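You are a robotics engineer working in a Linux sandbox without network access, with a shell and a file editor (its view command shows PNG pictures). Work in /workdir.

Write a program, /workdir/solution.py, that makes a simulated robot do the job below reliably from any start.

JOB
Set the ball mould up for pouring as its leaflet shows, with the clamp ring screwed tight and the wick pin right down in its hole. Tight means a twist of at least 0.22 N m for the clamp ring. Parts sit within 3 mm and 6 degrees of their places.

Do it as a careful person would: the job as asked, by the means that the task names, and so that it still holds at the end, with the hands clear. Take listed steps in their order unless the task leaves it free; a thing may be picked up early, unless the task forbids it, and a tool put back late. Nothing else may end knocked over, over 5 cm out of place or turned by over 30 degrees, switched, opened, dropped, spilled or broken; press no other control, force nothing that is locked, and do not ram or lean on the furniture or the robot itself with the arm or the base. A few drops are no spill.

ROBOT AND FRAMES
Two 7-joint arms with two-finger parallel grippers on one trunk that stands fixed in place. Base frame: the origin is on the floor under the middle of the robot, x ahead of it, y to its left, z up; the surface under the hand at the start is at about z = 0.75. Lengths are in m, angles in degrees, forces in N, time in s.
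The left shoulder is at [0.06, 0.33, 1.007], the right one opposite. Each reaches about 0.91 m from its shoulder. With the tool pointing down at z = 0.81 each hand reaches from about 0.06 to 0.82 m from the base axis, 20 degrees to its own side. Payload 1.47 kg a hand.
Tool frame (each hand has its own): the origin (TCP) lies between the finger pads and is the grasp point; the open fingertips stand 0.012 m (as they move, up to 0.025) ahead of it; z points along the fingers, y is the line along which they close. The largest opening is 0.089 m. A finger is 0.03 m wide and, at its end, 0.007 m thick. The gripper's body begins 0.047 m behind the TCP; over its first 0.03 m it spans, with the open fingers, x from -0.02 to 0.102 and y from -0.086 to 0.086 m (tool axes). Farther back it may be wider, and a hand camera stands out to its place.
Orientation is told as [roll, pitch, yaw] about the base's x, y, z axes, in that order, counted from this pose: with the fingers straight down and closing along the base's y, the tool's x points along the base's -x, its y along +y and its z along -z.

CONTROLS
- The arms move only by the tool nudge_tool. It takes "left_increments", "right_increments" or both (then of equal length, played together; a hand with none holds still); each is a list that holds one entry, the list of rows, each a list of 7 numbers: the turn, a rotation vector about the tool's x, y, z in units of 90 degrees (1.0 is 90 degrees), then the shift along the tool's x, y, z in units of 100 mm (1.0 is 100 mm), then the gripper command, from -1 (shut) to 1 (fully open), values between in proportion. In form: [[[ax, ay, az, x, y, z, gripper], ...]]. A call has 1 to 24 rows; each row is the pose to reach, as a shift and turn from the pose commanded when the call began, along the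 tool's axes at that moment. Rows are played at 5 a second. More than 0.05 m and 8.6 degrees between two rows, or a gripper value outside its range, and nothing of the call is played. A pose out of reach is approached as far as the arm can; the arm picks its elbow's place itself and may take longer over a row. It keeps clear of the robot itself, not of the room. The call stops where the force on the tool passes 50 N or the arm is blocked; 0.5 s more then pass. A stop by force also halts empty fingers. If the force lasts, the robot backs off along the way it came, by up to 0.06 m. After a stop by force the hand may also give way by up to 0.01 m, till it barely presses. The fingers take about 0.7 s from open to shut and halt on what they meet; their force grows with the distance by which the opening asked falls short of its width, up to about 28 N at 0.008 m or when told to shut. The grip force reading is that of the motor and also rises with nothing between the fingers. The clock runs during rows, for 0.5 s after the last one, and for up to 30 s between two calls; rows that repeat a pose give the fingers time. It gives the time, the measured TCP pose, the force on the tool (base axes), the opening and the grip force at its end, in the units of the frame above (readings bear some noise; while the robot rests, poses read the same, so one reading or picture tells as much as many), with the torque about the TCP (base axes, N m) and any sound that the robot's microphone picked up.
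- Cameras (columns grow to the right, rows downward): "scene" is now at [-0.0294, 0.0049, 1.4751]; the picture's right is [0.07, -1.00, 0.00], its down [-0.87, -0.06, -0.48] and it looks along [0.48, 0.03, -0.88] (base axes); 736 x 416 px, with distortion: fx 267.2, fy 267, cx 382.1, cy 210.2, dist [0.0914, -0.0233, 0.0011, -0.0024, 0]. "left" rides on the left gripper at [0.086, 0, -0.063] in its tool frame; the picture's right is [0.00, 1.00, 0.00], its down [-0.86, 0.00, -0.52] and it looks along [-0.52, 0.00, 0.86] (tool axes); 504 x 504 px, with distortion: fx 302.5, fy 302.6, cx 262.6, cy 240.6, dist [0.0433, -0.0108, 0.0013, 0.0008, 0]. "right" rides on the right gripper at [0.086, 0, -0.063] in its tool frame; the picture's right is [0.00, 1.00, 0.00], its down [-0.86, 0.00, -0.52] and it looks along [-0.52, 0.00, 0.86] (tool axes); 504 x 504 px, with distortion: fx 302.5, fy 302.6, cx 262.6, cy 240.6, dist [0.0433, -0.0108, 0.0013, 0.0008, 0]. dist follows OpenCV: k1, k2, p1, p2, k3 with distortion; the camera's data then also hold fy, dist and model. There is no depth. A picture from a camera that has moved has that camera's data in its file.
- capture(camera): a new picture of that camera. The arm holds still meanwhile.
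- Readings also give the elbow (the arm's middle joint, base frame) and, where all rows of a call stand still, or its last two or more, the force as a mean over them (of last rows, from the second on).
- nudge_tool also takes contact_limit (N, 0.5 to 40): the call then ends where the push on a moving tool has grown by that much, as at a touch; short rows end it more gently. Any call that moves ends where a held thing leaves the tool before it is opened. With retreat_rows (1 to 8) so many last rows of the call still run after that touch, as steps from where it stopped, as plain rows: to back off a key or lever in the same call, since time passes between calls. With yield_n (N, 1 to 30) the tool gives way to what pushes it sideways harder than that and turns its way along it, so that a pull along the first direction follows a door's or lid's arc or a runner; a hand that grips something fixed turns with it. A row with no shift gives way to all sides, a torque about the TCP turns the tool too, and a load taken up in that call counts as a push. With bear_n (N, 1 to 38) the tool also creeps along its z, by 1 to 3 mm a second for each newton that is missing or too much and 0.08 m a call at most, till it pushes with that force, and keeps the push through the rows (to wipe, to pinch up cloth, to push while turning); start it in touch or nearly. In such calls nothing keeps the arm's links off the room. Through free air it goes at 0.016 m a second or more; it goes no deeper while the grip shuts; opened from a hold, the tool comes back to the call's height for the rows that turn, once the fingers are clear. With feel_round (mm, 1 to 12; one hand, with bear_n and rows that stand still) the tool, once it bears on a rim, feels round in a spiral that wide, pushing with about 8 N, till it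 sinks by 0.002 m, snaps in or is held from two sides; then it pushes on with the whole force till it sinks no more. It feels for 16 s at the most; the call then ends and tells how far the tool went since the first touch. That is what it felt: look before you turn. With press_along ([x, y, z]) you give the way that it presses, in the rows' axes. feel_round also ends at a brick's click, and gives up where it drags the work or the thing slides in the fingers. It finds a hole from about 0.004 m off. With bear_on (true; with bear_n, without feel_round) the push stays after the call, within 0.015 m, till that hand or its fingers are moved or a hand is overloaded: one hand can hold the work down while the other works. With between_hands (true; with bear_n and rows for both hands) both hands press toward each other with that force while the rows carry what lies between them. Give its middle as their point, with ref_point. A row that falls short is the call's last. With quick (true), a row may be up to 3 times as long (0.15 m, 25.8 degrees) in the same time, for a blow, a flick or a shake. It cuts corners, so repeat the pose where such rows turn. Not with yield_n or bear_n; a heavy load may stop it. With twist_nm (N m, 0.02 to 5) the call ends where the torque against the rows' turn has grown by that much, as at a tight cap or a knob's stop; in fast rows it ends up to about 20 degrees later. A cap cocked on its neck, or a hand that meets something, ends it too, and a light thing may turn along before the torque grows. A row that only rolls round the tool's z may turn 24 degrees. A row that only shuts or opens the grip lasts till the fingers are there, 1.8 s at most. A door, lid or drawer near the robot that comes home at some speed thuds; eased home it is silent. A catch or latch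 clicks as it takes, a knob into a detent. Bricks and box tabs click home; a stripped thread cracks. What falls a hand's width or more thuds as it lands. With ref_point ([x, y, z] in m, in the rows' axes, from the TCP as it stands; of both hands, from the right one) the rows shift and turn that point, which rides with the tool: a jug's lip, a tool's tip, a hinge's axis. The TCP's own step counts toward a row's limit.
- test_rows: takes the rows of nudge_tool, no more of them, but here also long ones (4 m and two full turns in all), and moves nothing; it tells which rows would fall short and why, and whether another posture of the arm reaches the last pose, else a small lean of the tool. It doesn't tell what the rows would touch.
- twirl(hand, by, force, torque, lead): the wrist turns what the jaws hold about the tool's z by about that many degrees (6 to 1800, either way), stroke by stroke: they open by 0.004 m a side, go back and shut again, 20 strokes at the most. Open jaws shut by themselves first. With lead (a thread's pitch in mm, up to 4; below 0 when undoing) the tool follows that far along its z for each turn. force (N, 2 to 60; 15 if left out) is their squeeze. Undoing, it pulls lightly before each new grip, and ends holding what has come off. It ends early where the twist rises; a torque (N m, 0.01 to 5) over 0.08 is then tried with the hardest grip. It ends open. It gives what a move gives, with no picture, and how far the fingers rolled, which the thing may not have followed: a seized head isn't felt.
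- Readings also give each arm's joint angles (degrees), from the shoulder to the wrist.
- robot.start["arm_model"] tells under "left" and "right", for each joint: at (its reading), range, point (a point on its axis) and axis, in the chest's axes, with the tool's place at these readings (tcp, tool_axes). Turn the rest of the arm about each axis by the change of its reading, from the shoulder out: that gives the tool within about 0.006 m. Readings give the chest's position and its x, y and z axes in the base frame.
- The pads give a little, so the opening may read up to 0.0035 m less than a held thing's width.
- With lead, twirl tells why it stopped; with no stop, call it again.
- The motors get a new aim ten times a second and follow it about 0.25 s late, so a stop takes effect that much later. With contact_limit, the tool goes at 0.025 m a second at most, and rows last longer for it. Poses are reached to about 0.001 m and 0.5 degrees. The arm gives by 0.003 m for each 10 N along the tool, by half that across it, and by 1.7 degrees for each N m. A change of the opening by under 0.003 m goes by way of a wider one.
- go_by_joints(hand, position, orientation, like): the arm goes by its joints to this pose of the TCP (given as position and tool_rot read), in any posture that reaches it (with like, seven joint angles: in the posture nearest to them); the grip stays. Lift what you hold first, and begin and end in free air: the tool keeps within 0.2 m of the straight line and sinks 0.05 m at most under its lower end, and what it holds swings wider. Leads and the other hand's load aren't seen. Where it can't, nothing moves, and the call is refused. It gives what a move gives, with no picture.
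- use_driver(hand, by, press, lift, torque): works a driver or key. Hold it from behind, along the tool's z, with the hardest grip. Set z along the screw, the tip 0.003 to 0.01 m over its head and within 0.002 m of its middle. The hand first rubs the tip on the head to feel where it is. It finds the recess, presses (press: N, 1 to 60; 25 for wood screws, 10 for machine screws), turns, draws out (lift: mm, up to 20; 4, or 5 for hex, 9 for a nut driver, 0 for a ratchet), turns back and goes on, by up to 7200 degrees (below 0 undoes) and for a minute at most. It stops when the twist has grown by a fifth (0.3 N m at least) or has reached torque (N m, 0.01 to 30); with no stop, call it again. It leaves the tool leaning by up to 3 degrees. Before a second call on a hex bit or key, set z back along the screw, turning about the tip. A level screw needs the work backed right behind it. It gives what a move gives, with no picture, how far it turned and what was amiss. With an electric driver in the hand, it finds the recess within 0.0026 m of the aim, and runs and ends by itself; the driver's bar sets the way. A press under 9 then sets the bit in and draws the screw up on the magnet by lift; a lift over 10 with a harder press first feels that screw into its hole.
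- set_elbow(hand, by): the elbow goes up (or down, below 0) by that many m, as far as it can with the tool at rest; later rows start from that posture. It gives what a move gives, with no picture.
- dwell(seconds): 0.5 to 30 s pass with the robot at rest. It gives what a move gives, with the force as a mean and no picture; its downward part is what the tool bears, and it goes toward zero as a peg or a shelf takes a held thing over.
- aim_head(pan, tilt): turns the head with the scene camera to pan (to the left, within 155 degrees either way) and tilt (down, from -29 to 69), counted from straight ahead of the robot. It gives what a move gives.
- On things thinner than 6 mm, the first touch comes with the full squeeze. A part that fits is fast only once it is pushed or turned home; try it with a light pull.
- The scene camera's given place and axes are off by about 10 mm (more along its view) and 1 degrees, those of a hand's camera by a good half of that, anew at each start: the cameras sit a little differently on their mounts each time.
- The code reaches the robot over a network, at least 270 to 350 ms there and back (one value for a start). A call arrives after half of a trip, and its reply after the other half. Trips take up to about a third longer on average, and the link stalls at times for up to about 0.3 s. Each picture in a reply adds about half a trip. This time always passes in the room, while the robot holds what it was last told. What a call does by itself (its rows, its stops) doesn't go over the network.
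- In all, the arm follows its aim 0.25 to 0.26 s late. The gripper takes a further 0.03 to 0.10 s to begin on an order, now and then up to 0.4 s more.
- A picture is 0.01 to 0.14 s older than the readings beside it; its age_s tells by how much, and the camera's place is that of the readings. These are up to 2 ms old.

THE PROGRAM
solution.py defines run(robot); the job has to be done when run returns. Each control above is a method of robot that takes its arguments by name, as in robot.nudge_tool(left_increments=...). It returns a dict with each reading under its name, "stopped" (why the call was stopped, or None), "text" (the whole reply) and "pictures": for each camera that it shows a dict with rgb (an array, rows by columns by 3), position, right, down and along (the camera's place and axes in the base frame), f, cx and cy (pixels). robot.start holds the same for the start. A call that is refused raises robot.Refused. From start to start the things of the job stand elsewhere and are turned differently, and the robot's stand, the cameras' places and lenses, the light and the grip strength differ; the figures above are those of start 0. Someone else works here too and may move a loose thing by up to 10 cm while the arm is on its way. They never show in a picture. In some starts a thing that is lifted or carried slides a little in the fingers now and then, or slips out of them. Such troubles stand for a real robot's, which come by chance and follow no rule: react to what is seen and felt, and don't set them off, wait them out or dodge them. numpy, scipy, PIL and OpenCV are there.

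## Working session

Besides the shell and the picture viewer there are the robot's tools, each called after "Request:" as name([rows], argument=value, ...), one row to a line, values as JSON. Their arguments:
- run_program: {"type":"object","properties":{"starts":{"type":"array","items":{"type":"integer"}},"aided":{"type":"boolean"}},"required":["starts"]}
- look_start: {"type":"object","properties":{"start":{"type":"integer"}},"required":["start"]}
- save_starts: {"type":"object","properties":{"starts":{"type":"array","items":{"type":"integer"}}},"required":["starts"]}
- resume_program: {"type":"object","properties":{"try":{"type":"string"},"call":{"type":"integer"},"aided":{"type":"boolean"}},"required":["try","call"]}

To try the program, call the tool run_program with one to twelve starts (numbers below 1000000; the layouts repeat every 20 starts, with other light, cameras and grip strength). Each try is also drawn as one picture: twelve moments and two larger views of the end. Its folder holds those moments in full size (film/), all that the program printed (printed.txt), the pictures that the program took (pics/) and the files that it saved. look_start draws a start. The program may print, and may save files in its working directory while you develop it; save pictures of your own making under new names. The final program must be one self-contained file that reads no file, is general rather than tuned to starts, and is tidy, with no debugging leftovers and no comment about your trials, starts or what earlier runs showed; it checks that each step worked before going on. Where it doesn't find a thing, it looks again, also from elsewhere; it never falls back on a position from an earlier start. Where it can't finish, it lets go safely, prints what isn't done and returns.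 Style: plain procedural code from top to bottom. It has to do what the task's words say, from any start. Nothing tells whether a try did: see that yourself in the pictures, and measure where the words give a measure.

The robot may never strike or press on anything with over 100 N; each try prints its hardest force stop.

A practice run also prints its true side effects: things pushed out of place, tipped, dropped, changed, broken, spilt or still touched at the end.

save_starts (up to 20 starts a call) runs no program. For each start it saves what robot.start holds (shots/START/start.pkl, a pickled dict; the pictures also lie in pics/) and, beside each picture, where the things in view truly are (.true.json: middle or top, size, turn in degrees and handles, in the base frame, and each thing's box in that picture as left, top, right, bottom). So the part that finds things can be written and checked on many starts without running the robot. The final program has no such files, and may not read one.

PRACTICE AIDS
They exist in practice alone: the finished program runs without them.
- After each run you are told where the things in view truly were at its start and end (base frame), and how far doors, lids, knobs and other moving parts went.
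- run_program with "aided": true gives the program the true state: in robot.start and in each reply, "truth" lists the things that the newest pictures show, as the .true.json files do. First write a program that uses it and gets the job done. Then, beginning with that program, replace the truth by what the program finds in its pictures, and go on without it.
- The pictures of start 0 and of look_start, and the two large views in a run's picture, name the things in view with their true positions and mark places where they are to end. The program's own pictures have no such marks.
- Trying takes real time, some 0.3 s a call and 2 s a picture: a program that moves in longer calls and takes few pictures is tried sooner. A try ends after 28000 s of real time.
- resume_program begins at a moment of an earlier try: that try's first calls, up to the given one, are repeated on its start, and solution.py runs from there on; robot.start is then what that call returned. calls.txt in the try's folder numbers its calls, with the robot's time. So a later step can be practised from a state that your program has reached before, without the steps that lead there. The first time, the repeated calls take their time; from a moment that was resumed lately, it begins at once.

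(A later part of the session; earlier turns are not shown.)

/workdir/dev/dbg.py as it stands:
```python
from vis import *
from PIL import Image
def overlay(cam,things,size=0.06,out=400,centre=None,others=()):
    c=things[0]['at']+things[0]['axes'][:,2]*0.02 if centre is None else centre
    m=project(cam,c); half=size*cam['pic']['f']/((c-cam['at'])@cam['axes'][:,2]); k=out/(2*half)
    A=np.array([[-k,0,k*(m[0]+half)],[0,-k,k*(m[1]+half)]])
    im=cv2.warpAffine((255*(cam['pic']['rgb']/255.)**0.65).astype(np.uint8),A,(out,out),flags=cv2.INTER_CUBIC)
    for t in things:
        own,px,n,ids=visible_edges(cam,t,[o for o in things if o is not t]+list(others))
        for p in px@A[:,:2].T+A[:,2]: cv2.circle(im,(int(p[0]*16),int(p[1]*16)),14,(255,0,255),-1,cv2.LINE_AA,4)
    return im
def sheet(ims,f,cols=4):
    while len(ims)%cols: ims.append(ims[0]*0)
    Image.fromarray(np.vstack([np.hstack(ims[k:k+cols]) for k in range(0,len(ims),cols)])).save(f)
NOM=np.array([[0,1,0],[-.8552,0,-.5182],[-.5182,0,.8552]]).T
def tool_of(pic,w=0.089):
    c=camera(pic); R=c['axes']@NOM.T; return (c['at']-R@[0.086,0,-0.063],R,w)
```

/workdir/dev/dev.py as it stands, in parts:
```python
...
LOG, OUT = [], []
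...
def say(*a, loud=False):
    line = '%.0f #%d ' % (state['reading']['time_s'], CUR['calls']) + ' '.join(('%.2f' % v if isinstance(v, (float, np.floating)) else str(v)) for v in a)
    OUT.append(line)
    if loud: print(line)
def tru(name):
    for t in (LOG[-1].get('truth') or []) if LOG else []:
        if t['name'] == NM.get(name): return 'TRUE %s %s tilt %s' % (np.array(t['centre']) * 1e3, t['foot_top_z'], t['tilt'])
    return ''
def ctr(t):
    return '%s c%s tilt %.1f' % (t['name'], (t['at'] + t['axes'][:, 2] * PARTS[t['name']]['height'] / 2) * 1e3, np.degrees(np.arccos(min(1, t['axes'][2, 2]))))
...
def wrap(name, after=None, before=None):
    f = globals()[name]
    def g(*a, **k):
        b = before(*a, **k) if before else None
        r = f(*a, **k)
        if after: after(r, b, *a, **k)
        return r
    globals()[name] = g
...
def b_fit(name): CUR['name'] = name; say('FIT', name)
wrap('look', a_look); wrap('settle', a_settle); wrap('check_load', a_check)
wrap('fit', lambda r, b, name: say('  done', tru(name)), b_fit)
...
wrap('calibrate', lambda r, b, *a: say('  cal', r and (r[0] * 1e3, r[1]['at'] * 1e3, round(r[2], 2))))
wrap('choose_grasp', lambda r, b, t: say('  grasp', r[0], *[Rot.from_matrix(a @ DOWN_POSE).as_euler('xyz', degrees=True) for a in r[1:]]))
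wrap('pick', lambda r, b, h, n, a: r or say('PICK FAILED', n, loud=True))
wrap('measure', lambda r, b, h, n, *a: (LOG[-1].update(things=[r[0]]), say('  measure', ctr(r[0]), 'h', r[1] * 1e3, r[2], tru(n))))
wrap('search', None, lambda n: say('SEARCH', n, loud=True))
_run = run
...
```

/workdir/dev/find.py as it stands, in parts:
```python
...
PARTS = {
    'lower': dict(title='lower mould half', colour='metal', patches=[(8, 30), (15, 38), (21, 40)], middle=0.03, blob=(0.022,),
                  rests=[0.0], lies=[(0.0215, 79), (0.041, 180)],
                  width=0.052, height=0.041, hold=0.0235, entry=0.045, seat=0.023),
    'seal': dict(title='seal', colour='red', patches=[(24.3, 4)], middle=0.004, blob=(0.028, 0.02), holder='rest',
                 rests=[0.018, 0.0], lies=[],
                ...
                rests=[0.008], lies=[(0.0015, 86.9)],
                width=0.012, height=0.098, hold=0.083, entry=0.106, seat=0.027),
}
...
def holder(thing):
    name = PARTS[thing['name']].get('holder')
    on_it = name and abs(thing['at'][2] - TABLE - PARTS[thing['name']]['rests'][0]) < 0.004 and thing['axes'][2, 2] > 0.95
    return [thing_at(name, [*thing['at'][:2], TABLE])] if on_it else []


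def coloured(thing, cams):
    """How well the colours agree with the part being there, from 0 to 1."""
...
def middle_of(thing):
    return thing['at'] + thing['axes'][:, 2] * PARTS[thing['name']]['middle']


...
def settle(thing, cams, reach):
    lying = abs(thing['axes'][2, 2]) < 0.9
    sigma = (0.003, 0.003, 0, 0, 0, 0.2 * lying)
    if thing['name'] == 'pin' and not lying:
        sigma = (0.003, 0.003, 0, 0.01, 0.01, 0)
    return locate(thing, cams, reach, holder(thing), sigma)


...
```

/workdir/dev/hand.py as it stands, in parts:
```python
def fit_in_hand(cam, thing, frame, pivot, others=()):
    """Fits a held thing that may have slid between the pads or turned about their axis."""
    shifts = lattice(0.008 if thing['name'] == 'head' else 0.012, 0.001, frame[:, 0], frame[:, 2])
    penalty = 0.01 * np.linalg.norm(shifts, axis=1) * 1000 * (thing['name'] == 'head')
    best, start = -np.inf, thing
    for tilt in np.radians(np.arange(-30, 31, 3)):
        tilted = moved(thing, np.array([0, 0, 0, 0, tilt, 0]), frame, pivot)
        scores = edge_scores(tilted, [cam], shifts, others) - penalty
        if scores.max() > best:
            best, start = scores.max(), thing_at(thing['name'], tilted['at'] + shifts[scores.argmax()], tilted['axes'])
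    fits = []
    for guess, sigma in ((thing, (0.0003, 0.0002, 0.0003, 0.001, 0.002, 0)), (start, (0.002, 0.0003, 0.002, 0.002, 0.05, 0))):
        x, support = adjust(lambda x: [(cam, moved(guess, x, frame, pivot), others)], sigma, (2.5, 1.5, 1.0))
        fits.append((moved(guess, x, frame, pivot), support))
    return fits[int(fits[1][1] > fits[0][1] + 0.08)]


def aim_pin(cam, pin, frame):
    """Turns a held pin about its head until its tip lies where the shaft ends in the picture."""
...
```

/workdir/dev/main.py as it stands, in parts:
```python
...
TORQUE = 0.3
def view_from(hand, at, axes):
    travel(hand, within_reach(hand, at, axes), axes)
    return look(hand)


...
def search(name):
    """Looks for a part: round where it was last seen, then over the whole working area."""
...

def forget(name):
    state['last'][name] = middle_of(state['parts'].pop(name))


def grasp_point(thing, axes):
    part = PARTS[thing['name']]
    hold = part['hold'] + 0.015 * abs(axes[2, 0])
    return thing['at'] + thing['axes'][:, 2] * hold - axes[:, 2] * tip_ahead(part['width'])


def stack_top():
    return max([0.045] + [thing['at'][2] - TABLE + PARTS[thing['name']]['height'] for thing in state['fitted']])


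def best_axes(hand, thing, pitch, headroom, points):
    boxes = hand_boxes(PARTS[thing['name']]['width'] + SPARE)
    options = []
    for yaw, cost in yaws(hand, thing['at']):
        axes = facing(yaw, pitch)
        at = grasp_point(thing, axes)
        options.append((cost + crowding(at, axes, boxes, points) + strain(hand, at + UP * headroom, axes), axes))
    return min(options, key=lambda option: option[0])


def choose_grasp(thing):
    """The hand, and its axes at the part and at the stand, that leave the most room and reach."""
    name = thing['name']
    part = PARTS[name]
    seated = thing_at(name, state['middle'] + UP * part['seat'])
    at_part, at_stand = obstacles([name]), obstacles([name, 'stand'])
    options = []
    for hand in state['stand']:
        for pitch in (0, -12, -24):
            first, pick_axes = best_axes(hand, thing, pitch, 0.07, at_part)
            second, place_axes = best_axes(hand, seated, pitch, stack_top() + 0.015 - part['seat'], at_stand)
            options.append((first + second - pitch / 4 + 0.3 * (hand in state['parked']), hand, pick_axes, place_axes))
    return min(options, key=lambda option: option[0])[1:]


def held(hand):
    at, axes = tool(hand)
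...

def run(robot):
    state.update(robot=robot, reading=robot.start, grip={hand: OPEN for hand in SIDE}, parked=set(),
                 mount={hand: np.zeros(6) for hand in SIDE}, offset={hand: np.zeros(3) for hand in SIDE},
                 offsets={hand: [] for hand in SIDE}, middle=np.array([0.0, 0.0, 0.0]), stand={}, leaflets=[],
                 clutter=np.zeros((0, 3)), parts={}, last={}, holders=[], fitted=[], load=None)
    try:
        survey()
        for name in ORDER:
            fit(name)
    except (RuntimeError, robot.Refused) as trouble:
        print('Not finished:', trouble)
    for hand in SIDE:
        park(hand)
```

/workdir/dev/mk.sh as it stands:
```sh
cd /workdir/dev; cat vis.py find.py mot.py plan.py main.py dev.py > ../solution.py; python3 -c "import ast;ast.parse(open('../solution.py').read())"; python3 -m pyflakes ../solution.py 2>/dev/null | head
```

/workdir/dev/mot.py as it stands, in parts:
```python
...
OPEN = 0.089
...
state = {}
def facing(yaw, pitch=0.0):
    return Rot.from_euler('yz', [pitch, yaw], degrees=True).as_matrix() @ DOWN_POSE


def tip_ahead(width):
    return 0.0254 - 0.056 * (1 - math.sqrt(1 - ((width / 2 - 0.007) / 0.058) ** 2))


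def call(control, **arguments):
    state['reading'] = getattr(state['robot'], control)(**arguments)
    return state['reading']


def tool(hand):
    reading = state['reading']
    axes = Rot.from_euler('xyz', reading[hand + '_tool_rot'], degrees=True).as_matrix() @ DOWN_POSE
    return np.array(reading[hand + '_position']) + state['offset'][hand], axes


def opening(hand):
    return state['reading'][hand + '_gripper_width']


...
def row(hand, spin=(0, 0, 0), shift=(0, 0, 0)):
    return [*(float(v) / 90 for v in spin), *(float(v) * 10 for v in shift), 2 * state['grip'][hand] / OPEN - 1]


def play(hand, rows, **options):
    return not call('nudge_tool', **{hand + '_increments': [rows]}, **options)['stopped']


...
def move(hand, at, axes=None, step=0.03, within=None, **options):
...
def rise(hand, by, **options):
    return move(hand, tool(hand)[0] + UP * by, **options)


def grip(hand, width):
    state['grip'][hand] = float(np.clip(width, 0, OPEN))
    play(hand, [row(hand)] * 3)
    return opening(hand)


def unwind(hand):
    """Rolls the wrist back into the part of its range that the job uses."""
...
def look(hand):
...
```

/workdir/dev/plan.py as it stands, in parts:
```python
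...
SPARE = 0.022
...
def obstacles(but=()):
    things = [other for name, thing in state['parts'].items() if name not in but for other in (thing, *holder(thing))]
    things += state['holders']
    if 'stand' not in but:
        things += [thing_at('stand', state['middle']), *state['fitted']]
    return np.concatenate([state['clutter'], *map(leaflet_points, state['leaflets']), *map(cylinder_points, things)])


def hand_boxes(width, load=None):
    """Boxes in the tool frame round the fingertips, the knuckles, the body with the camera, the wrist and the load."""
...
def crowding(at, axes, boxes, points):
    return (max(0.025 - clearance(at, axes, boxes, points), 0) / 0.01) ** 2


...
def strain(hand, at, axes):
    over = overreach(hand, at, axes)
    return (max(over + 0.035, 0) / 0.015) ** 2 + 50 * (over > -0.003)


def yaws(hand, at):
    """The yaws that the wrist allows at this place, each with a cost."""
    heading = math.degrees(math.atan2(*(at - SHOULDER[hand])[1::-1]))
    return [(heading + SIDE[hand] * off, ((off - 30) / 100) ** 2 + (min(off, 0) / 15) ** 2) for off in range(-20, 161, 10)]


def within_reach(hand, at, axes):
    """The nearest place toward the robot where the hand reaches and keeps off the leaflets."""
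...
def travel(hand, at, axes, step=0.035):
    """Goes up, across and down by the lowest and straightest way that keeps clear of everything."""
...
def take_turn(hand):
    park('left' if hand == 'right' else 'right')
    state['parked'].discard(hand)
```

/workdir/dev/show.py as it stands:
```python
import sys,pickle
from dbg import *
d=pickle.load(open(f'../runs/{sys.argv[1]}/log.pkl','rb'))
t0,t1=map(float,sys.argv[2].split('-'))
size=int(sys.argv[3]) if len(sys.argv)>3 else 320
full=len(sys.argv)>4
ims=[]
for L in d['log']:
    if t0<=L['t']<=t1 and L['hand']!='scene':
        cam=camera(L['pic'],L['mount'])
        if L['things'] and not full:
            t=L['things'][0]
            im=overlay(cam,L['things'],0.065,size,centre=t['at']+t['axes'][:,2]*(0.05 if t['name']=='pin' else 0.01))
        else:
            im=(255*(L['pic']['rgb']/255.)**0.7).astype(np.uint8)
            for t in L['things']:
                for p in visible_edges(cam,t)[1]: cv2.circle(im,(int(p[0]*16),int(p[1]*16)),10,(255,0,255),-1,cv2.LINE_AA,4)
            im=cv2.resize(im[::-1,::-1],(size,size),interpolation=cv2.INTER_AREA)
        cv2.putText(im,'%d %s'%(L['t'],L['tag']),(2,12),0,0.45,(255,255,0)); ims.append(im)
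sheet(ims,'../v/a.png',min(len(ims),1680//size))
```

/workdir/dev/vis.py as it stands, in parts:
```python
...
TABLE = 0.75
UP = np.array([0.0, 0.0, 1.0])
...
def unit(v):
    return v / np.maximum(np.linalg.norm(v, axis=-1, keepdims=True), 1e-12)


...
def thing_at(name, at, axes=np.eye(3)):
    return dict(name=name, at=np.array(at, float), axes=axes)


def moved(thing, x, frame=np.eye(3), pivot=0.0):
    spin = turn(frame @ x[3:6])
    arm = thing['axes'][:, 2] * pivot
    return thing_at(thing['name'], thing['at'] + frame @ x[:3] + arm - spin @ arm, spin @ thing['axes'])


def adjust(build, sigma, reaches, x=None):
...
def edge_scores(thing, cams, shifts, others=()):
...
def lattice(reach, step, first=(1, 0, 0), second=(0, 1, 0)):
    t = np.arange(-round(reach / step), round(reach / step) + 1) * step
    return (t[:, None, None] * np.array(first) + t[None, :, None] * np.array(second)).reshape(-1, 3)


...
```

View /workdir/v/a.png

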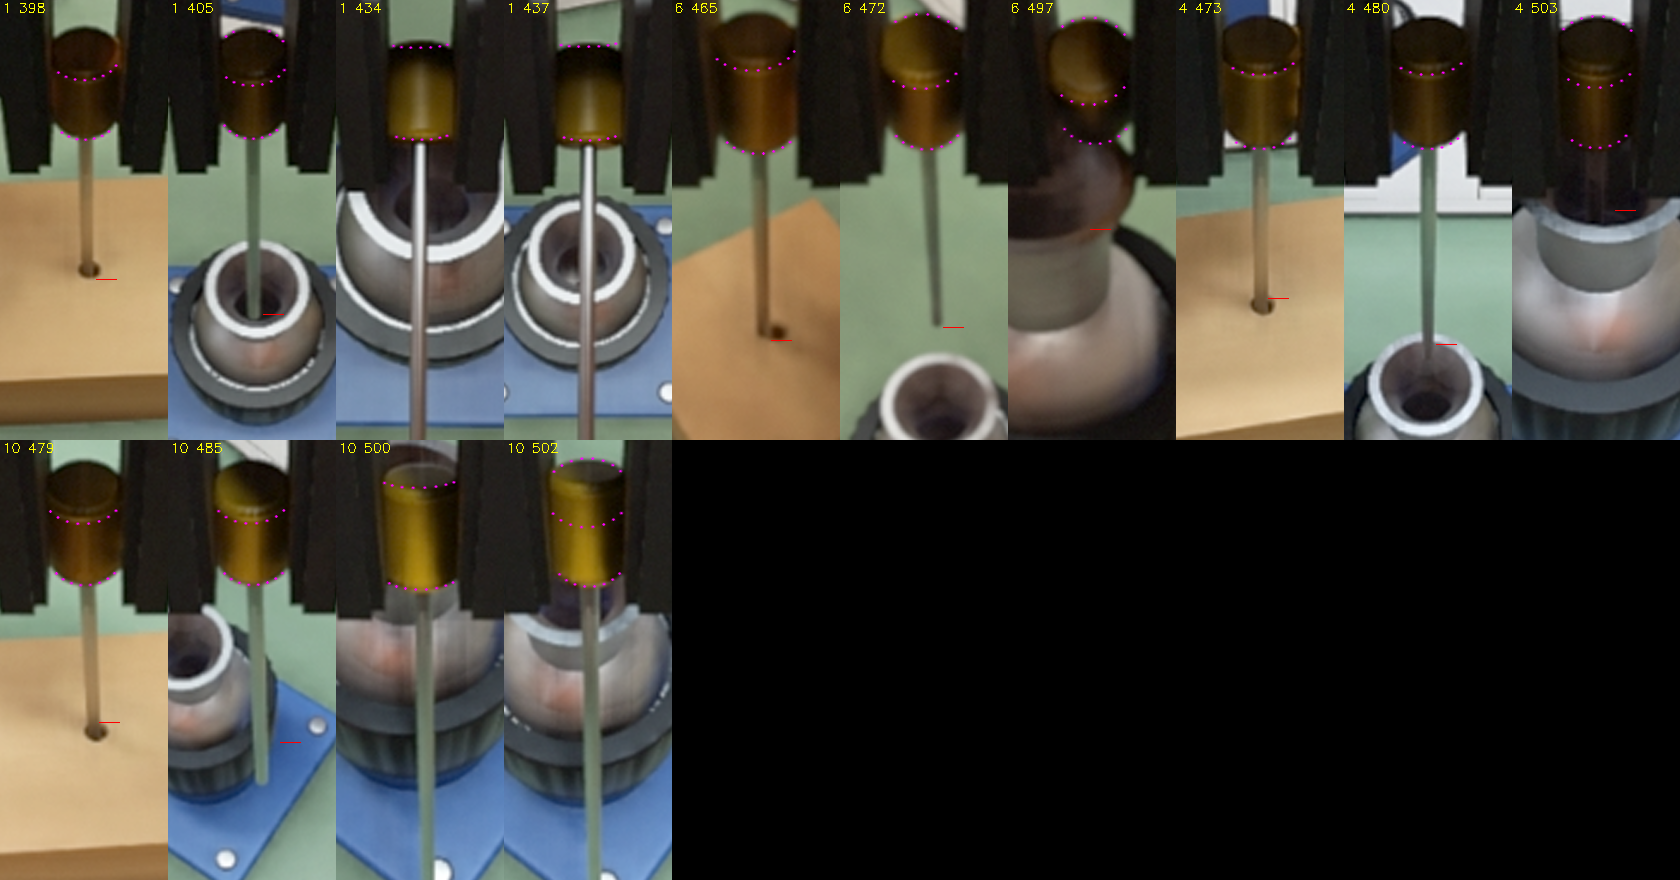

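```bash
cd /workdir/dev; python3 - <<'E'
s=open('find.py').read()
s=s.replace("hold=0.083, entry=0.106","hold=0.083, entry=0.06")
open('find.py','w').write(s)
s=open('main.py').read()
a=s.index("def forget"); b=s.index("def run(robot)")
s=s[:a]+'''def forget(name):
    thing = state['parts'].pop(name)
    state['last'][name] = middle_of(thing)
    state['holders'] += holder(thing)


def grasp_point(thing, axes):
    part = PARTS[thing['name']]
    tips = thing['at'] + thing['axes'][:, 2] * part['hold']
    tips[2] = max(tips[2], TABLE + 0.0015) + 0.015 * abs(axes[2, 0])
    return tips - axes[:, 2] * tip_ahead(part['width'])


def stack_top():
    return max([0.045] + [thing['at'][2] - TABLE + PARTS[thing['name']]['height'] for thing in state['fitted']])


def best_yaw(hand, place, pose_at, boxes, points, headroom):
    """The cost and the tool pose at the yaw that leaves the most room and reach."""
    options = []
    for yaw, cost in yaws(hand, place):
        at, axes = pose_at(yaw)
        options.append((cost + crowding(at, axes, boxes, points) + strain(hand, at + UP * headroom, axes), axes))
    return min(options, key=lambda option: option[0])


def choose_grasp(thing):
    name = thing['name']
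    part = PARTS[name]
    seated = thing_at(name, state['middle'] + UP * part['seat'])
    boxes = hand_boxes(part['width'] + SPARE)
    sites = ((thing, obstacles([name]), 0.07), (seated, obstacles([name, 'stand']), stack_top() + 0.015 - part['seat']))
    options = []
    for hand in state['stand']:
        for pitch in (0, -12, -24):
            (first, axes), (second, _) = (
                best_yaw(hand, site['at'], lambda yaw: (grasp_point(site, facing(yaw, pitch)), facing(yaw, pitch)), boxes, points, room)
                for site, points, room in sites)
            options.append((first + second - pitch / 4 + 0.3 * (hand in state['parked']), hand, axes))
    return min(options, key=lambda option: option[0])[1:]


def held(hand):
    at, axes = tool(hand)
    load = state['load']
    return thing_at(load['name'], at + axes @ load['at'], axes @ load['axes'])


def note_load(hand, thing):
    at, axes = tool(hand)
    state['load'] = thing_at(thing['name'], (thing['at'] - at) @ axes, axes.T @ thing['axes'])


def holding(hand):
    return opening(hand) > state['grip'][hand] + 0.004


def upright_pose(foot, axes):
    """The tool pose near these axes that stands the load upright with its foot at this place."""
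    load = state['load']
    axes = Rot.align_vectors([UP], [axes @ load['axes'][:, 2]])[0].as_matrix() @ axes
    return foot - axes @ load['at'], axes


def pick(hand, name, axes):
    """Comes down on the part, looking at each stage whether it is still there, and grips it."""
    thing, part = state['parts'][name], PARTS[name]
    above = part['height'] - part['hold'] + 0.01
    there = travel(hand, within_reach(hand, grasp_point(thing, axes) + UP * (above + 0.05), axes), axes)
    grip(hand, part['width'] + SPARE)
    for height, within in ((above, 0.002), (0.0, 0.002), (0.0, 0.0006)):
        if there:
            thing, support = settle(thing, [look(hand)], 0.009)
            there = support > 0.25 and move(hand, grasp_point(thing, axes) + UP * height, axes, 0.02, within, contact_limit=5)
    if there and abs(grip(hand, part['width'] - 0.012) - part['width'] + 0.001) < 0.004:
        thing['at'] -= axes[:, 1] * ((middle_of(thing) - tool(hand)[0]) @ axes[:, 1])
        note_load(hand, thing)
        return True
    grip(hand, part['width'] + SPARE)
    rise(hand, above + 0.03)
    grip(hand, OPEN)
    return False


def lift(hand):
    thing = held(hand)
    below = 0.034 if thing['name'] == 'pin' else 0.0
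    if np.linalg.norm(thing['at'][:2] - state['middle'][:2]) < 0.04:
        below = stack_top()
    rise(hand, max(TABLE + below - thing['at'][2], 0.005) + 0.01, step=0.01)


def see_load(hand):
    """The load where a new picture shows it."""
    cam = look(hand)
    thing, frame = held(hand), tool(hand)[1]
    if thing['name'] != 'pin':
        return fit_in_hand(cam, thing, frame, PARTS[thing['name']]['hold'] + 0.004)
    head = fit_in_hand(cam, dict(thing, name='head'), frame, PARTS['pin']['middle'])
    return aim_pin(cam, dict(head, name='pin'), frame)


def pin_in_funnel(hand):
    """True if the head stands upright and the shaft does not show in front of the funnel."""
    cam = look(hand)
    thing, frame = held(hand), tool(hand)[1]
    head = fit_in_hand(cam, dict(thing, name='head'), frame, PARTS['pin']['middle'])
    pin = aim_pin(cam, dict(head, name='pin'), frame)
    return head['axes'][2, 2] > math.cos(math.radians(14)) and (pin['at'] - thing['at']) @ frame[:, 0] < 0.008


def plain_spot(hover, axes):
    """A place beside the stand where the camera sees the pin's tip against the bare table."""
    ahead, side = unit(-axes[:, 0] * [1, 1, 0]), axes[:, 1]
    points = obstacles()[:, :2]
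    spots = [hover + ahead * a + side * s for a in (0.015, -0.02, -0.06) for s in (0.055, -0.055, 0.08, -0.08)]

    def room(spot):
        return min(np.linalg.norm(points - (spot + ahead * a)[:2], axis=1).min() for a in (0.04, 0.06, 0.08, 0.1))

    return max(spots, key=lambda spot: min(room(spot), 0.025) - 0.1 * np.linalg.norm(spot - hover))


def hover_over(hand):
    """Brings the load upright over the stand, minding how it sits in the fingers. Returns the tool's axes."""
    name, stand = state['load']['name'], state['stand'][hand]['at']
    seat, hover = stand + UP * PARTS[name]['seat'], stand + UP * (stack_top() + 0.012)
    for _ in range(3):
        _, axes = best_yaw(hand, stand, lambda yaw: upright_pose(seat, facing(yaw)), hand_boxes(opening(hand) + SPARE),
                           obstacles(['stand']), hover[2] - seat[2])
        travel(hand, *upright_pose(plain_spot(hover, axes) if name == 'pin' else hover, axes), 0.025)
        if not holding(hand):
            return None
        thing, expected = see_load(hand), held(hand)
        note_load(hand, thing)
        if np.linalg.norm(thing['at'] - expected['at']) < 0.004 and thing['axes'][:, 2] @ expected['axes'][:, 2] > 0.998:
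            break
    move(hand, *upright_pose(hover, axes), 0.02, 0.001 if name == 'pin' else None)
    return axes


def lower_in(hand):
    """Lowers the load into its seat; True if it got down to it."""
    name, stand = state['load']['name'], state['stand'][hand]['at']
    part = PARTS[name]
    for attempt in range(4):
        axes = hover_over(hand)
        if not holding(hand):
            return False
        entered = move(hand, *upright_pose(stand + UP * (part['entry'] + 0.003), axes), 0.005, 0.0005, contact_limit=5)
        if entered and (name != 'pin' or pin_in_funnel(hand)):
            move(hand, *upright_pose(stand + UP * (part['seat'] - 0.006), axes), 0.004, contact_limit=5)
            if holding(hand) and attempt and held(hand)['at'][2] - stand[2] > part['seat'] + 0.002:
                play(hand, [row(hand)] * 4, bear_n=8, feel_round=3, press_along=[float(v) for v in -tool(hand)[1][2]])
            if holding(hand) and held(hand)['at'][2] - stand[2] < part['seat'] + 0.002:
                return True
        if not holding(hand):
            return False
        lift(hand)
    return False


def let_go(hand):
    part = PARTS[state['load']['name']]
    top = held(hand)['at'][2] + part['height']
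    grip(hand, part['width'] + 0.016)
    state['load'] = None
    rise(hand, max(top, TABLE + stack_top()) + 0.04 - tool(hand)[0][2], step=0.015)
    grip(hand, OPEN)


def inspect(hand, name):
    """Looks from two sides where a part sits on the stand; None if it is not there."""
    stand, part = state['stand'][hand], PARTS[name]
    cams = [view_from(hand, stand['at'] + UP * 0.175 + facing(yaw)[:, 0] * 0.02, facing(yaw))
            for yaw, _ in yaws(hand, stand['at'])[2:12:9]]
    others = [stand] + [dict(thing, at=thing['at'] - state['middle'] + stand['at']) for thing in state['fitted']]
    guess = thing_at('head' if name == 'pin' else name, stand['at'] + UP * part['seat'])
    shifts = lattice(0.009 if name == 'pin' else 0.003, 0.001)
    shifts = (shifts + np.arange(-0.008, 0.0241, 0.001)[:, None, None] * UP).reshape(-1, 3)
    guess['at'] += shifts[edge_scores(guess, cams, shifts, others).argmax()]
    x, support = adjust(lambda x: [(cam, moved(guess, x, pivot=part['middle']), others) for cam in cams],
                        (0.001, 0.001, 0.002, 0.03, 0.03, 0), (2.5, 1.5, 1.0))
    thing = dict(moved(guess, x, pivot=part['middle']), name=name)
    thing['support'] = support
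    return thing if support * coloured(thing, cams) > 0.35 else None


def height_of(hand, thing):
    return thing['at'][2] - state['stand'][hand]['at'][2]


def tighten(hand, ring):
    """Screws the ring down; True once the twist is reached with the ring down on the mould."""
    stand, gap = state['stand'][hand]['at'], PARTS['ring']['width'] + 0.016
    for _ in range(4):
        axes = facing(yaws(hand, stand)[5][0])
        at = grasp_point(thing_at('ring', stand + UP * (height_of(hand, ring) + 0.002)), axes)
        travel(hand, at + UP * 0.06, axes)
        grip(hand, gap)
        stopped = None
        if move(hand, at, axes, 0.02, 0.0005, contact_limit=5):
            for _ in range(2):
                stopped = stopped or call('twirl', hand=hand, by=1440, force=20, torque=TORQUE, lead=2)['stopped']
        grip(hand, gap)
        rise(hand, 0.92 - tool(hand)[0][2], step=0.015)
        unwind(hand)
        grip(hand, OPEN)
        ring = inspect(hand, 'ring') or ring
        if 'torque' in (stopped or '') and height_of(hand, ring) < 0.038:
            return True
    return False


def fit(name):
    part = PARTS[name]
    for _ in range(10):
        if name not in state['parts']:
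            search(name)
        hand, axes = choose_grasp(state['parts'][name])
        take_turn(hand)
        picked = pick(hand, name, axes)
        forget(name)
        if not picked:
            continue
        lift(hand)
        if holding(hand) and lower_in(hand):
            let_go(hand)
            thing = inspect(hand, name)
            state['last'][name] = state['middle']
            if thing and height_of(hand, thing) < part['seat'] + 0.0025 and thing['axes'][2, 2] > math.cos(math.radians(6)):
                if name == 'ring' and not tighten(hand, thing):
                    raise RuntimeError('the clamp ring did not come tight')
                state['fitted'].append(thing_at(name, state['middle'] + UP * part['seat']))
                return
            if thing:
                state['parts'][name] = thing
        elif holding(hand):
            raise RuntimeError(f"the {part['title']} does not go in")
        else:
            state['last'][name] = middle_of(held(hand))
            state['load'] = None
            look(hand)
            rise(hand, 0.06)
            grip(hand, OPEN)
    raise RuntimeError(f"the {part['title']} could not be fitted")


'''+s[b:]
open('main.py','w').write(s)
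s=open('hand.py').read()
s=s.replace("return fits[int(fits[1][1] > fits[0][1] + 0.08)]","return fits[int(fits[1][1] > fits[0][1] + 0.08)][0]")
open('hand.py','w').write(s)
s=open('dev.py').read()
s=s.replace("wrap('check_load', a_check)","wrap('see_load', lambda r, b, h: (LOG[-1].update(things=[r]), say('  see', ctr(r), 'moved', np.linalg.norm(r['at'] - held(h)['at']) * 1e3, loud=np.linalg.norm(r['at'] - held(h)['at']) > 0.004 or r['axes'][:, 2] @ held(h)['axes'][:, 2] < 0.998)))")
a=s.index("wrap('measure'"); b=s.index("wrap('search'")
s=s[:a]+"""wrap('inspect', lambda r, b, h, n: (LOG[-1].update(things=[r] if r else []), say('  inspect', *((ctr(r), 'h', height_of(h, r) * 1e3, r['support']) if r else ('NONE',)), tru(n), loud=not r)))
wrap('pin_in_funnel', lambda r, b, h: say('  in funnel', r, loud=not r))
wrap('lower_in', lambda r, b, h: r or say('LOWER_IN FAILED', state['load']['name'], opening(h) * 1e3, loud=True))
"""+s[b:]
s=s.replace("for a in r[1:]]))","for a in r[1:]]))")
open('dev.py','w').write(s)
E
sed -i 's/find.py mot.py/find.py hand.py mot.py/' mk.sh; sh mk.sh
```

```text
(no output)
```

Request:
run_program(starts=[2,3,5,7,8,9], aided=true)

```text
start 2: the program ran to its end; ended at 689 s after 285 calls; force stops 0; side effects: none; picture: runs/010_start2/film.png
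truly, at the start (base frame, m): lower mould half middle [0.528, 0.172, 0.77], turned -151.0 degrees; upper mould half middle [0.354, 0.058, 0.774], turned -167.0 degrees; mould seal middle [0.413, 0.149, 0.77], turned 94.0 degrees; wick pin middle [0.387, -0.112, 0.807], turned 65.0 degrees; clamp ring middle [0.26, -0.146, 0.767], turned -100.0 degrees; pin block middle [0.388, -0.113, 0.767], turned -115.0 degrees; seal rest middle [0.413, 0.149, 0.761], turned 94.0 degrees; advent candle middle [0.44, 0.355, 0.808], turned 90.0 degrees; wooden star middle [0.36, 0.355, 0.808], turned -90.0 degrees; star block middle [0.4, 0.355, 0.765], turned -90.0 degrees; ball mould leaflet middle [0.711, 0.04, 0.883], turned -84.0 degrees; candle cup middle [0.31, 0.492, 0.778], turned 90.0 degrees
truly, at the end (base frame, m): lower mould half middle [0.462, 0.005, 0.807], turned 8.0 degrees; upper mould half middle [0.351, 0.066, 0.774], turned -170.0 degrees; mould seal middle [0.413, 0.149, 0.77], turned 94.0 degrees; wick pin middle [0.387, -0.112, 0.807], turned 65.0 degrees; clamp ring middle [0.26, -0.146, 0.767], turned -100.0 degrees; wooden star middle [0.36, 0.355, 0.808], turned -90.0 degrees; candle cup middle [0.31, 0.492, 0.778], turned 90.0 degrees; advent candle middle [0.44, 0.355, 0.808], turned 90.0 degrees; candle cup middle [0.31, 0.544, 0.778], turned 90.0 degrees; star block middle [0.4, 0.355, 0.765], turned -90.0 degrees; candle cup middle [0.31, 0.596, 0.778], turned 90.0 degrees; cup block middle [0.31, 0.57, 0.761], turned -90.0 degrees; stepped holder middle [0.47, 0.57, 0.786], turned -90.0 degrees; candle cup middle [0.31, 0.648, 0.778], turned 90.0 degrees; seal rest middle [0.413, 0.149, 0.761], turned 94.0 degrees; pin block middle [0.388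, -0.113, 0.767], turned -115.0 degrees
114 #48 LOWER_IN FAILED lower 42.40
118 #51 SEARCH lower
172 #77 PICK FAILED lower
172 #77 SEARCH lower
260 #116   see lower c[456.   -3.7 823.1] tilt 23.8 moved 22.37
282 #125 LOWER_IN FAILED lower 40.40
286 #128 SEARCH lower
365 #158 PICK FAILED lower
365 #158 SEARCH lower
394 #170 PICK FAILED lower
394 #170 SEARCH lower
482 #200 PICK FAILED lower
482 #200 SEARCH lower
510 #212 PICK FAILED lower
510 #212 SEARCH lower
584 #242 PICK FAILED lower
584 #242 SEARCH lower
613 #254 PICK FAILED lower
613 #254 SEARCH lower
686 #284 PICK FAILED lower
Not finished: the lower mould half could not be fitted

start 3: the program ran to its end; ended at 466 s after 213 calls; force stops 0; side effects: none; picture: runs/010_start3/film.png
truly, at the start (base frame, m): lower mould half middle [0.306, -0.096, 0.77], turned -101.0 degrees; upper mould half middle [0.281, 0.143, 0.774], turned 160.0 degrees; mould seal middle [0.383, 0.286, 0.77], turned 76.0 degrees; wick pin middle [0.481, -0.032, 0.807], turned 88.0 degrees; clamp ring middle [0.362, 0.1, 0.767], turned -90.0 degrees; seal rest middle [0.383, 0.286, 0.761], turned 76.0 degrees; wooden star middle [0.36, 0.455, 0.808], turned -90.0 degrees; advent candle middle [0.44, 0.455, 0.808], turned 90.0 degrees; pin block middle [0.482, -0.033, 0.767], turned -92.0 degrees; star block middle [0.4, 0.455, 0.765], turned -90.0 degrees; ball mould leaflet middle [0.671, 0.073, 0.883], turned -94.0 degrees; candle cup middle [0.31, 0.592, 0.778], turned 90.0 degrees
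truly, at the end (base frame, m): upper mould half middle [0.46, 0.111, 0.832], turned 172.0 degrees; mould seal middle [0.46, 0.11, 0.805], turned 62.0 degrees; wick pin middle [0.462, 0.11, 0.826], turned 99.0 degrees; clamp ring middle [0.46, 0.11, 0.803], turned -112.0 degrees; wooden star middle [0.36, 0.455, 0.808], turned -90.0 degrees; advent candle middle [0.44, 0.455, 0.808], turned 90.0 degrees; star block middle [0.4, 0.455, 0.765], turned -90.0 degrees; seal rest middle [0.382, 0.287, 0.761], turned 76.0 degrees; candle cup middle [0.31, 0.592, 0.778], turned 90.0 degrees; candle cup middle [0.31, 0.644, 0.778], turned 90.0 degrees; cup block middle [0.31, 0.67, 0.761], turned -90.0 degrees; candle cup middle [0.31, 0.696, 0.778], turned 90.0 degrees; stepped holder middle [0.47, 0.67, 0.786], turned -90.0 degrees
105 #44 PICK FAILED lower
105 #44 SEARCH lower

start 5: the program ran to its end; ended at 475 s after 215 calls; force stops 0; side effects: none; picture: runs/010_start5/film.png
truly, at the start (base frame, m): lower mould half middle [0.431, 0.151, 0.77], turned -128.0 degrees; upper mould half middle [0.425, -0.277, 0.774], turned -106.0 degrees; mould seal middle [0.559, 0.111, 0.77], turned 106.0 degrees; wick pin middle [0.548, -0.139, 0.807], turned 94.0 degrees; clamp ring middle [0.361, -0.016, 0.767], turned 108.0 degrees; pin block middle [0.548, -0.14, 0.767], turned -86.0 degrees; wooden star middle [0.46, 0.305, 0.808], turned -90.0 degrees; advent candle middle [0.54, 0.305, 0.808], turned 90.0 degrees; star block middle [0.5, 0.305, 0.765], turned -90.0 degrees; seal rest middle [0.559, 0.111, 0.761], turned 106.0 degrees; candle cup middle [0.41, 0.442, 0.778], turned 90.0 degrees
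truly, at the end (base frame, m): lower mould half middle [0.56, -0.04, 0.793], turned -167.0 degrees; upper mould half middle [0.56, -0.04, 0.832], turned -83.0 degrees; mould seal middle [0.56, -0.04, 0.805], turned 67.0 degrees; wick pin middle [0.561, -0.039, 0.826], turned 104.0 degrees; clamp ring middle [0.56, -0.04, 0.803], turned 40.0 degrees; candle cup middle [0.41, 0.442, 0.778], turned 90.0 degrees; wooden star middle [0.46, 0.305, 0.808], turned -90.0 degrees; candle cup middle [0.41, 0.494, 0.778], turned 90.0 degrees; candle cup middle [0.41, 0.546, 0.778], turned 90.0 degrees; cup block middle [0.41, 0.52, 0.761], turned -90.0 degrees; candle cup middle [0.41, 0.598, 0.778], turned 90.0 degrees; advent candle middle [0.54, 0.305, 0.808], turned 90.0 degrees; star block middle [0.5, 0.305, 0.765], turned -90.0 degrees; stepped holder middle [0.57, 0.52, 0.786], turned -90.0 degrees
108 #46 PICK FAILED lower
108 #46 SEARCH lower

start 7: the program ran to its end; ended at 420 s after 192 calls; force stops 0; side effects: none; picture: runs/010_start7/film.png
truly, at the start (base frame, m): lower mould half middle [0.357, -0.022, 0.77], turned -19.0 degrees; upper mould half middle [0.414, 0.114, 0.774], turned 173.0 degrees; mould seal middle [0.504, 0.076, 0.77], turned 96.0 degrees; wick pin middle [0.501, -0.189, 0.807], turned 84.0 degrees; clamp ring middle [0.334, -0.203, 0.767], turned 21.0 degrees; pin block middle [0.502, -0.19, 0.767], turned -96.0 degrees; wooden star middle [0.41, 0.305, 0.808], turned -90.0 degrees; seal rest middle [0.504, 0.076, 0.761], turned 96.0 degrees; advent candle middle [0.49, 0.305, 0.808], turned 90.0 degrees; star block middle [0.45, 0.305, 0.765], turned -90.0 degrees; dish ring middle [0.66, -0.57,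 0.768], turned -70.0 degrees; ring rest middle [0.66, -0.57, 0.757], turned -90.0 degrees; ball mould leaflet middle [0.726, 0.036, 0.883], turned -88.0 degrees
truly, at the end (base frame, m): lower mould half middle [0.51, -0.039, 0.793], turned -32.0 degrees; upper mould half middle [0.51, -0.04, 0.832], turned 166.0 degrees; mould seal middle [0.51, -0.04, 0.805], turned 146.0 degrees; wick pin middle [0.512, -0.039, 0.826], turned 100.0 degrees; clamp ring middle [0.51, -0.04, 0.803], turned 15.0 degrees; wooden star middle [0.41, 0.305, 0.808], turned -90.0 degrees; candle cup middle [0.36, 0.442, 0.778], turned 90.0 degrees; candle cup middle [0.36, 0.494, 0.778], turned 90.0 degrees; candle cup middle [0.36, 0.546, 0.778], turned 90.0 degrees; cup block middle [0.36, 0.52, 0.761], turned -90.0 degrees; advent candle middle [0.49, 0.305, 0.808], turned 90.0 degrees; candle cup middle [0.36, 0.598, 0.778], turned 90.0 degrees; star block middle [0.45, 0.305, 0.765], turned -90.0 degrees; stepped holder middle [0.52, 0.52, 0.786], turned -90.0 degrees; pin block middle [0.502, -0.189, 0.767], turned -96.0 degrees; advent candle middle [0.395, 0.735, 0.808], turned 90.0 degrees

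start 8: the program ran to its end; ended at 458 s after 202 calls; force stops 0; side effects: none; picture: runs/010_start8/film.png
truly, at the start (base frame, m): lower mould half middle [0.634, 0.26, 0.77], turned -39.0 degrees; upper mould half middle [0.472, -0.049, 0.774], turned -11.0 degrees; mould seal middle [0.405, 0.127, 0.77], turned 56.0 degrees; wick pin middle [0.62, 0.022, 0.807], turned 119.0 degrees; clamp ring middle [0.355, 0.032, 0.767], turned 102.0 degrees; pin block middle [0.621, 0.021, 0.767], turned -61.0 degrees; seal rest middle [0.405, 0.127, 0.761], turned 56.0 degrees; wooden star middle [0.46, 0.455, 0.808], turned -90.0 degrees; ball mould leaflet middle [0.815, 0.12, 0.883], turned -82.0 degrees; dish ring middle [0.71, -0.42, 0.768], turned -70.0 degrees
truly, at the end (base frame, m): lower mould half middle [0.56, 0.11, 0.793], turned -55.0 degrees; upper mould half middle [0.56, 0.11, 0.832], turned 9.0 degrees; wick pin middle [0.562, 0.109, 0.826], turned 123.0 degrees; clamp ring middle [0.56, 0.11, 0.803], turned 86.0 degrees; wooden star middle [0.46, 0.455, 0.808], turned -90.0 degrees; candle cup middle [0.41, 0.592, 0.778], turned 90.0 degrees; advent candle middle [0.54, 0.455, 0.808], turned 90.0 degrees; star block middle [0.5, 0.455, 0.765], turned -90.0 degrees; candle cup middle [0.41, 0.644, 0.778], turned 90.0 degrees; cup block middle [0.41, 0.67, 0.761], turned -90.0 degrees; seal rest middle [0.405, 0.125, 0.761], turned 57.0 degrees; candle cup middle [0.41, 0.696, 0.778], turned 90.0 degrees

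start 9: the program ran to its end; ended at 212 s after 111 calls; force stops 0; side effects: none; picture: runs/010_start9/film.png
truly, at the start (base frame, m): lower mould half middle [0.351, -0.023, 0.77], turned 32.0 degrees; upper mould half middle [0.576, -0.166, 0.774], turned 137.0 degrees; mould seal middle [0.341, 0.094, 0.77], turned 101.0 degrees; wick pin middle [0.482, -0.116, 0.807], turned 126.0 degrees; clamp ring middle [0.304, -0.171, 0.767], turned 57.0 degrees; pin block middle [0.483, -0.116, 0.767], turned -54.0 degrees; seal rest middle [0.341, 0.094, 0.761], turned 101.0 degrees; wooden star middle [0.36, 0.355, 0.808], turned -90.0 degrees; advent candle middle [0.44, 0.355, 0.808], turned 90.0 degrees; ball mould leaflet middle [0.653, 0.106, 0.883], turned -94.0 degrees; star block middle [0.4, 0.355, 0.765], turned -90.0 degrees
truly, at the end (base frame, m): lower mould half middle [0.456, 0.009, 0.807], turned 29.0 degrees; upper mould half middle [0.576, -0.166, 0.774], turned 137.0 degrees; mould seal middle [0.45, 0.009, 0.817], turned 88.0 degrees; wick pin middle [0.482, -0.116, 0.807], turned 126.0 degrees; clamp ring middle [0.304, -0.171, 0.767], turned 57.0 degrees; wooden star middle [0.36, 0.355, 0.808], turned -90.0 degrees; candle cup middle [0.31, 0.492, 0.778], turned 90.0 degrees; advent candle middle [0.44, 0.355, 0.808], turned 90.0 degrees; candle cup middle [0.31, 0.544, 0.778], turned 90.0 degrees; star block middle [0.4, 0.355, 0.765], turned -90.0 degrees; candle cup middle [0.31, 0.596, 0.778], turned 90.0 degrees; cup block middle [0.31, 0.57, 0.761], turned -90.0 degrees; stepped holder middle [0.47, 0.57, 0.786], turned -90.0 degrees; candle cup middle [0.31, 0.648, 0.778], turned 90.0 degrees; seal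 rest middle [0.341, 0.095, 0.761], turned 102.0 degrees
164 #84 LOWER_IN FAILED seal 42.70
168 #87 SEARCH seal
Not finished: the seal was not found
```

```bash
cd /workdir; sed -n '/FIT lower/,$p' runs/010_start2/trace.txt | cut -c1-250 | head -42; echo; sed -n '/FIT lower/,$p' runs/010_start9/trace.txt | cut -c1-250; cd dev; python3 show.py 010_start9 105-166 240
```

```text
63 #35 FIT lower
63 #35   grasp right [ 0.  0. 17.]
95 #38   settle lower c[527.2 172.8 770.5] tilt 0.0 0.79 TRUE [528. 172. 770.] [0.75, 0.791] tilt 0
99 #40   settle lower c[527.5 173.1 770.5] tilt 0.0 0.84 TRUE [528. 172. 770.] [0.75, 0.791] tilt 0
102 #42   settle lower c[527.5 172.9 770.5] tilt 0.0 0.78 TRUE [528. 172. 770.] [0.75, 0.791] tilt 0
114 #48 LOWER_IN FAILED lower 42.40
118 #51 SEARCH lower
124 #57   find lower c[616.3 184.4 770.5] tilt 0.0 0.27 TRUE [356.  15. 774.] [0.739, 0.81] tilt 79
124 #57   find lower c[ 651.3 -153.4  775.2] tilt 79.0 0.35 TRUE [356.  15. 774.] [0.739, 0.81] tilt 79
143 #65   find lower c[603.1 202.2 770.5] tilt 0.0 0.28 TRUE [356.  15. 774.] [0.739, 0.81] tilt 79
143 #65   find lower c[354.6  16.2 775.2] tilt 79.0 0.65 TRUE [356.  15. 774.] [0.739, 0.81] tilt 79
143 #65   grasp right [  0.    0.  -90.4]
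156 #68   settle lower c[355.4  16.4 775.2] tilt 79.0 0.74 TRUE [356.  15. 774.] [0.739, 0.81] tilt 79
160 #70   settle lower c[355.4  16.5 775.2] tilt 79.0 0.65 TRUE [356.  15. 774.] [0.739, 0.81] tilt 79
163 #72   settle lower c[355.7  16.6 775.2] tilt 79.0 0.48 TRUE [356.  15. 774.] [0.739, 0.81] tilt 79
172 #77 PICK FAILED lower
172 #77 SEARCH lower
180 #83   find lower c[606.3 156.4 770.5] tilt 0.0 0.25 TRUE [354.  15. 774.] [0.739, 0.81] tilt 79
180 #83   find lower c[353.9  16.1 775.2] tilt 79.0 0.68 TRUE [354.  15. 774.] [0.739, 0.81] tilt 79
180 #83   grasp left [ 0.   0.  75.8]
197 #87   settle lower c[354.5  14.  775.2] tilt 79.0 0.75 TRUE [354.  15. 774.] [0.739, 0.81] tilt 79
200 #89   settle lower c[354.7  14.1 775.2] tilt 79.0 0.74 TRUE [354.  15. 774.] [0.739, 0.81] tilt 79
204 #92   settle lower c[354.8  13.8 775.2] tilt 79.0 0.74 TRUE [354.  15. 774.] [0.739, 0.81] tilt 79
215 #97   look held lower c[461.    8.8 828.5] tilt 0.3 w 49.00 23.40 TRUE [456.   6. 829.] [0.804, 0.854] tilt 9
215 #97   see lower c[461.1   8.5 828.7] tilt 0.3 moved 0.41
223 #103    nudge_tool  left [463.5  33.3 824.4] [67.5, 61.1, 144.1] F [-0.8, -0.5, -0.1] T [0.01, -0.02, 0.03] w 49.00 23.20 | stopped in row 3 (left hand): the force on the tool changed by as much as was asked []
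229 #106   look held lower c[459.4   9.3 828.6] tilt 0.2 w 49.00 23.90 TRUE [454.   7. 829.] [0.803, 0.854] tilt 10
229 #106   see lower c[459.4   9.1 828.8] tilt 0.2 moved 0.23
237 #112    nudge_tool  left [463.   33.7 824.2] [67.7, 61.4, 144.7] F [-0.1, 0.7, 0.7] T [0.03, -0.01, -0.01] w 49.00 23.60 | stopped in row 3 (left hand): the force on the tool changed by as much as was asked []
238 #113    nudge_tool feel left [462.1  37.1 823.4] [68.1, 61.5, 141.6] F [-2.2, -1.5, 5.3] T [-0.11, -0.09, -0.07] w 47.40 23.80 | None []
260 #116   look held lower c[461.1   9.5 828.2] tilt 0.3 w 47.00 24.60 TRUE [456.   3. 829.] [0.801, 0.857] tilt 13
260 #116   see lower c[456.   -3.7 823.1] tilt 23.8 moved 22.37
265 #118   look held lower c[459.2  10.1 827.3] tilt 0.1 w 47.00 24.20 TRUE [460.  14. 835.] [0.804, 0.866] tilt 18
265 #118   see lower c[459.1  10.3 827.3] tilt 0.1 moved 0.20
273 #124    nudge_tool  left [468.6  35.9 832. ] [38.8, 44.7, 117.6] F [-0.3, -0.7, -0.8] T [-0.04, 0.01, 0.02] w 47.00 24.50 | stopped in row 6 (left hand): the force on the tool changed by as much as was asked []
275 #125    nudge_tool feel left [471.   41.7 823.8] [39.4, 45.6, 119.7] F [0.0, 0.5, 0.1] T [-0.03, 0.01, -0.04] w 40.40 3.10 | stopped in row 4 (left hand): it sank and bears again, or is held from two sides []
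282 #125 LOWER_IN FAILED lower 40.40
282 #127    nudge_tool  left [473.   40.7 843.3] [38.9, 46.2, 119.7] F [0.2, -0.1, 1.2] T [0.02, -0.02, -0.07] w 40.00 0.00 | stopped in row 2 (left hand): the held thing left the tool []
286 #128 SEARCH lower
294 #134   find lower c[616.3 195.8 770.5] tilt 0.0 0.25 TRUE [462.   5. 807.] [0.775, 0.84] tilt 29
294 #134   find lower c[ 652.6 -154.9  775.2] tilt 79.0 0.34 TRUE [462.   5. 807.] [0.775, 0.84] tilt 29
316 #142   find lower c[473.3  -6.9 770.5] tilt 0.0 0.32 TRUE [462.   5. 807.] [0.775, 0.84] tilt 29

61 #35 FIT lower
61 #35   grasp right [ 0.   0.  16.5]
91 #38   settle lower c[350.6 -22.5 770.5] tilt 0.0 0.72 TRUE [351. -23. 770.] [0.75, 0.791] tilt 0
94 #40   settle lower c[350.8 -22.  770.5] tilt 0.0 0.68 TRUE [351. -23. 770.] [0.75, 0.791] tilt 0
97 #42   settle lower c[350.7 -22.4 770.5] tilt 0.0 0.67 TRUE [351. -23. 770.] [0.75, 0.791] tilt 0
109 #50   look held lower c[460.2   9.8 829.3] tilt 0.4 w 50.30 21.40 TRUE [460.   9. 830.] [0.809, 0.85] tilt 0
109 #50   see lower c[459.7   9.9 830.2] tilt 0.4 moved 1.00
116 #56    nudge_tool  right [461.1   9.7 818.3] [0.0, 0.4, 10.4] F [0.2, 1.7, 1.0] T [0.02, 0.06, 0.02] w 50.30 21.60 | stopped in row 8 (right hand): the force on the tool changed by as much as was asked []
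130 #63   inspect lower c[459.7   9.9 794. ] tilt 0.4 h 23.02 0.76 TRUE [460.  10. 794.] [0.773, 0.814] tilt 0
130 #63   done TRUE [460.  10. 794.] [0.773, 0.814] tilt 0
130 #63 FIT seal
130 #63   grasp right [ 0.   0.  26.3]
135 #66   settle seal c[340.9  94.2 770.5] tilt 0.0 0.80 TRUE [341.  94. 770.] [0.768, 0.773] tilt 0
139 #68   settle seal c[341.   94.5 770.5] tilt 0.0 0.77 TRUE [341.  94. 770.] [0.768, 0.773] tilt 0
141 #70   settle seal c[341.   94.4 770.5] tilt 0.0 0.69 TRUE [341.  94. 770.] [0.768, 0.773] tilt 0
154 #78   look held seal c[459.1  10.7 829.3] tilt 0.2 w 50.40 20.60 TRUE [459.  10. 830.] [0.827, 0.833] tilt 0
154 #78   see seal c[458.7  10.8 830.9] tilt 0.7 moved 1.63
162 #84    nudge_tool  right [463.3  10.8 831.7] [0.1, 0.3, 10.7] F [1.0, -0.3, 3.2] T [-0.1, -0.04, 0.01] w 42.70 6.10 | stopped in row 4 (right hand): the force on the tool changed by as much as was asked []
164 #84 LOWER_IN FAILED seal 42.70
168 #87 SEARCH seal
174 #93   find None 0.00 TRUE [450.   9. 817.] [0.803, 0.831] tilt 22
174 #93   find None 0.00 TRUE [450.   9. 817.] [0.803, 0.831] tilt 22
187 #101   find seal c[199.7 173.1 752.5] tilt 0.0 0.03 TRUE [450.   9. 817.] [0.803, 0.831] tilt 22
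187 #101   find None 0.00 TRUE [450.   9. 817.] [0.803, 0.831] tilt 22
205 #110   find seal c[198.9 390.2 752.5] tilt 0.0 0.06 TRUE [450.   9. 817.] [0.803, 0.831] tilt 22
205 #110   find None 0.00 TRUE [450.   9. 817.] [0.803, 0.831] tilt 22
```

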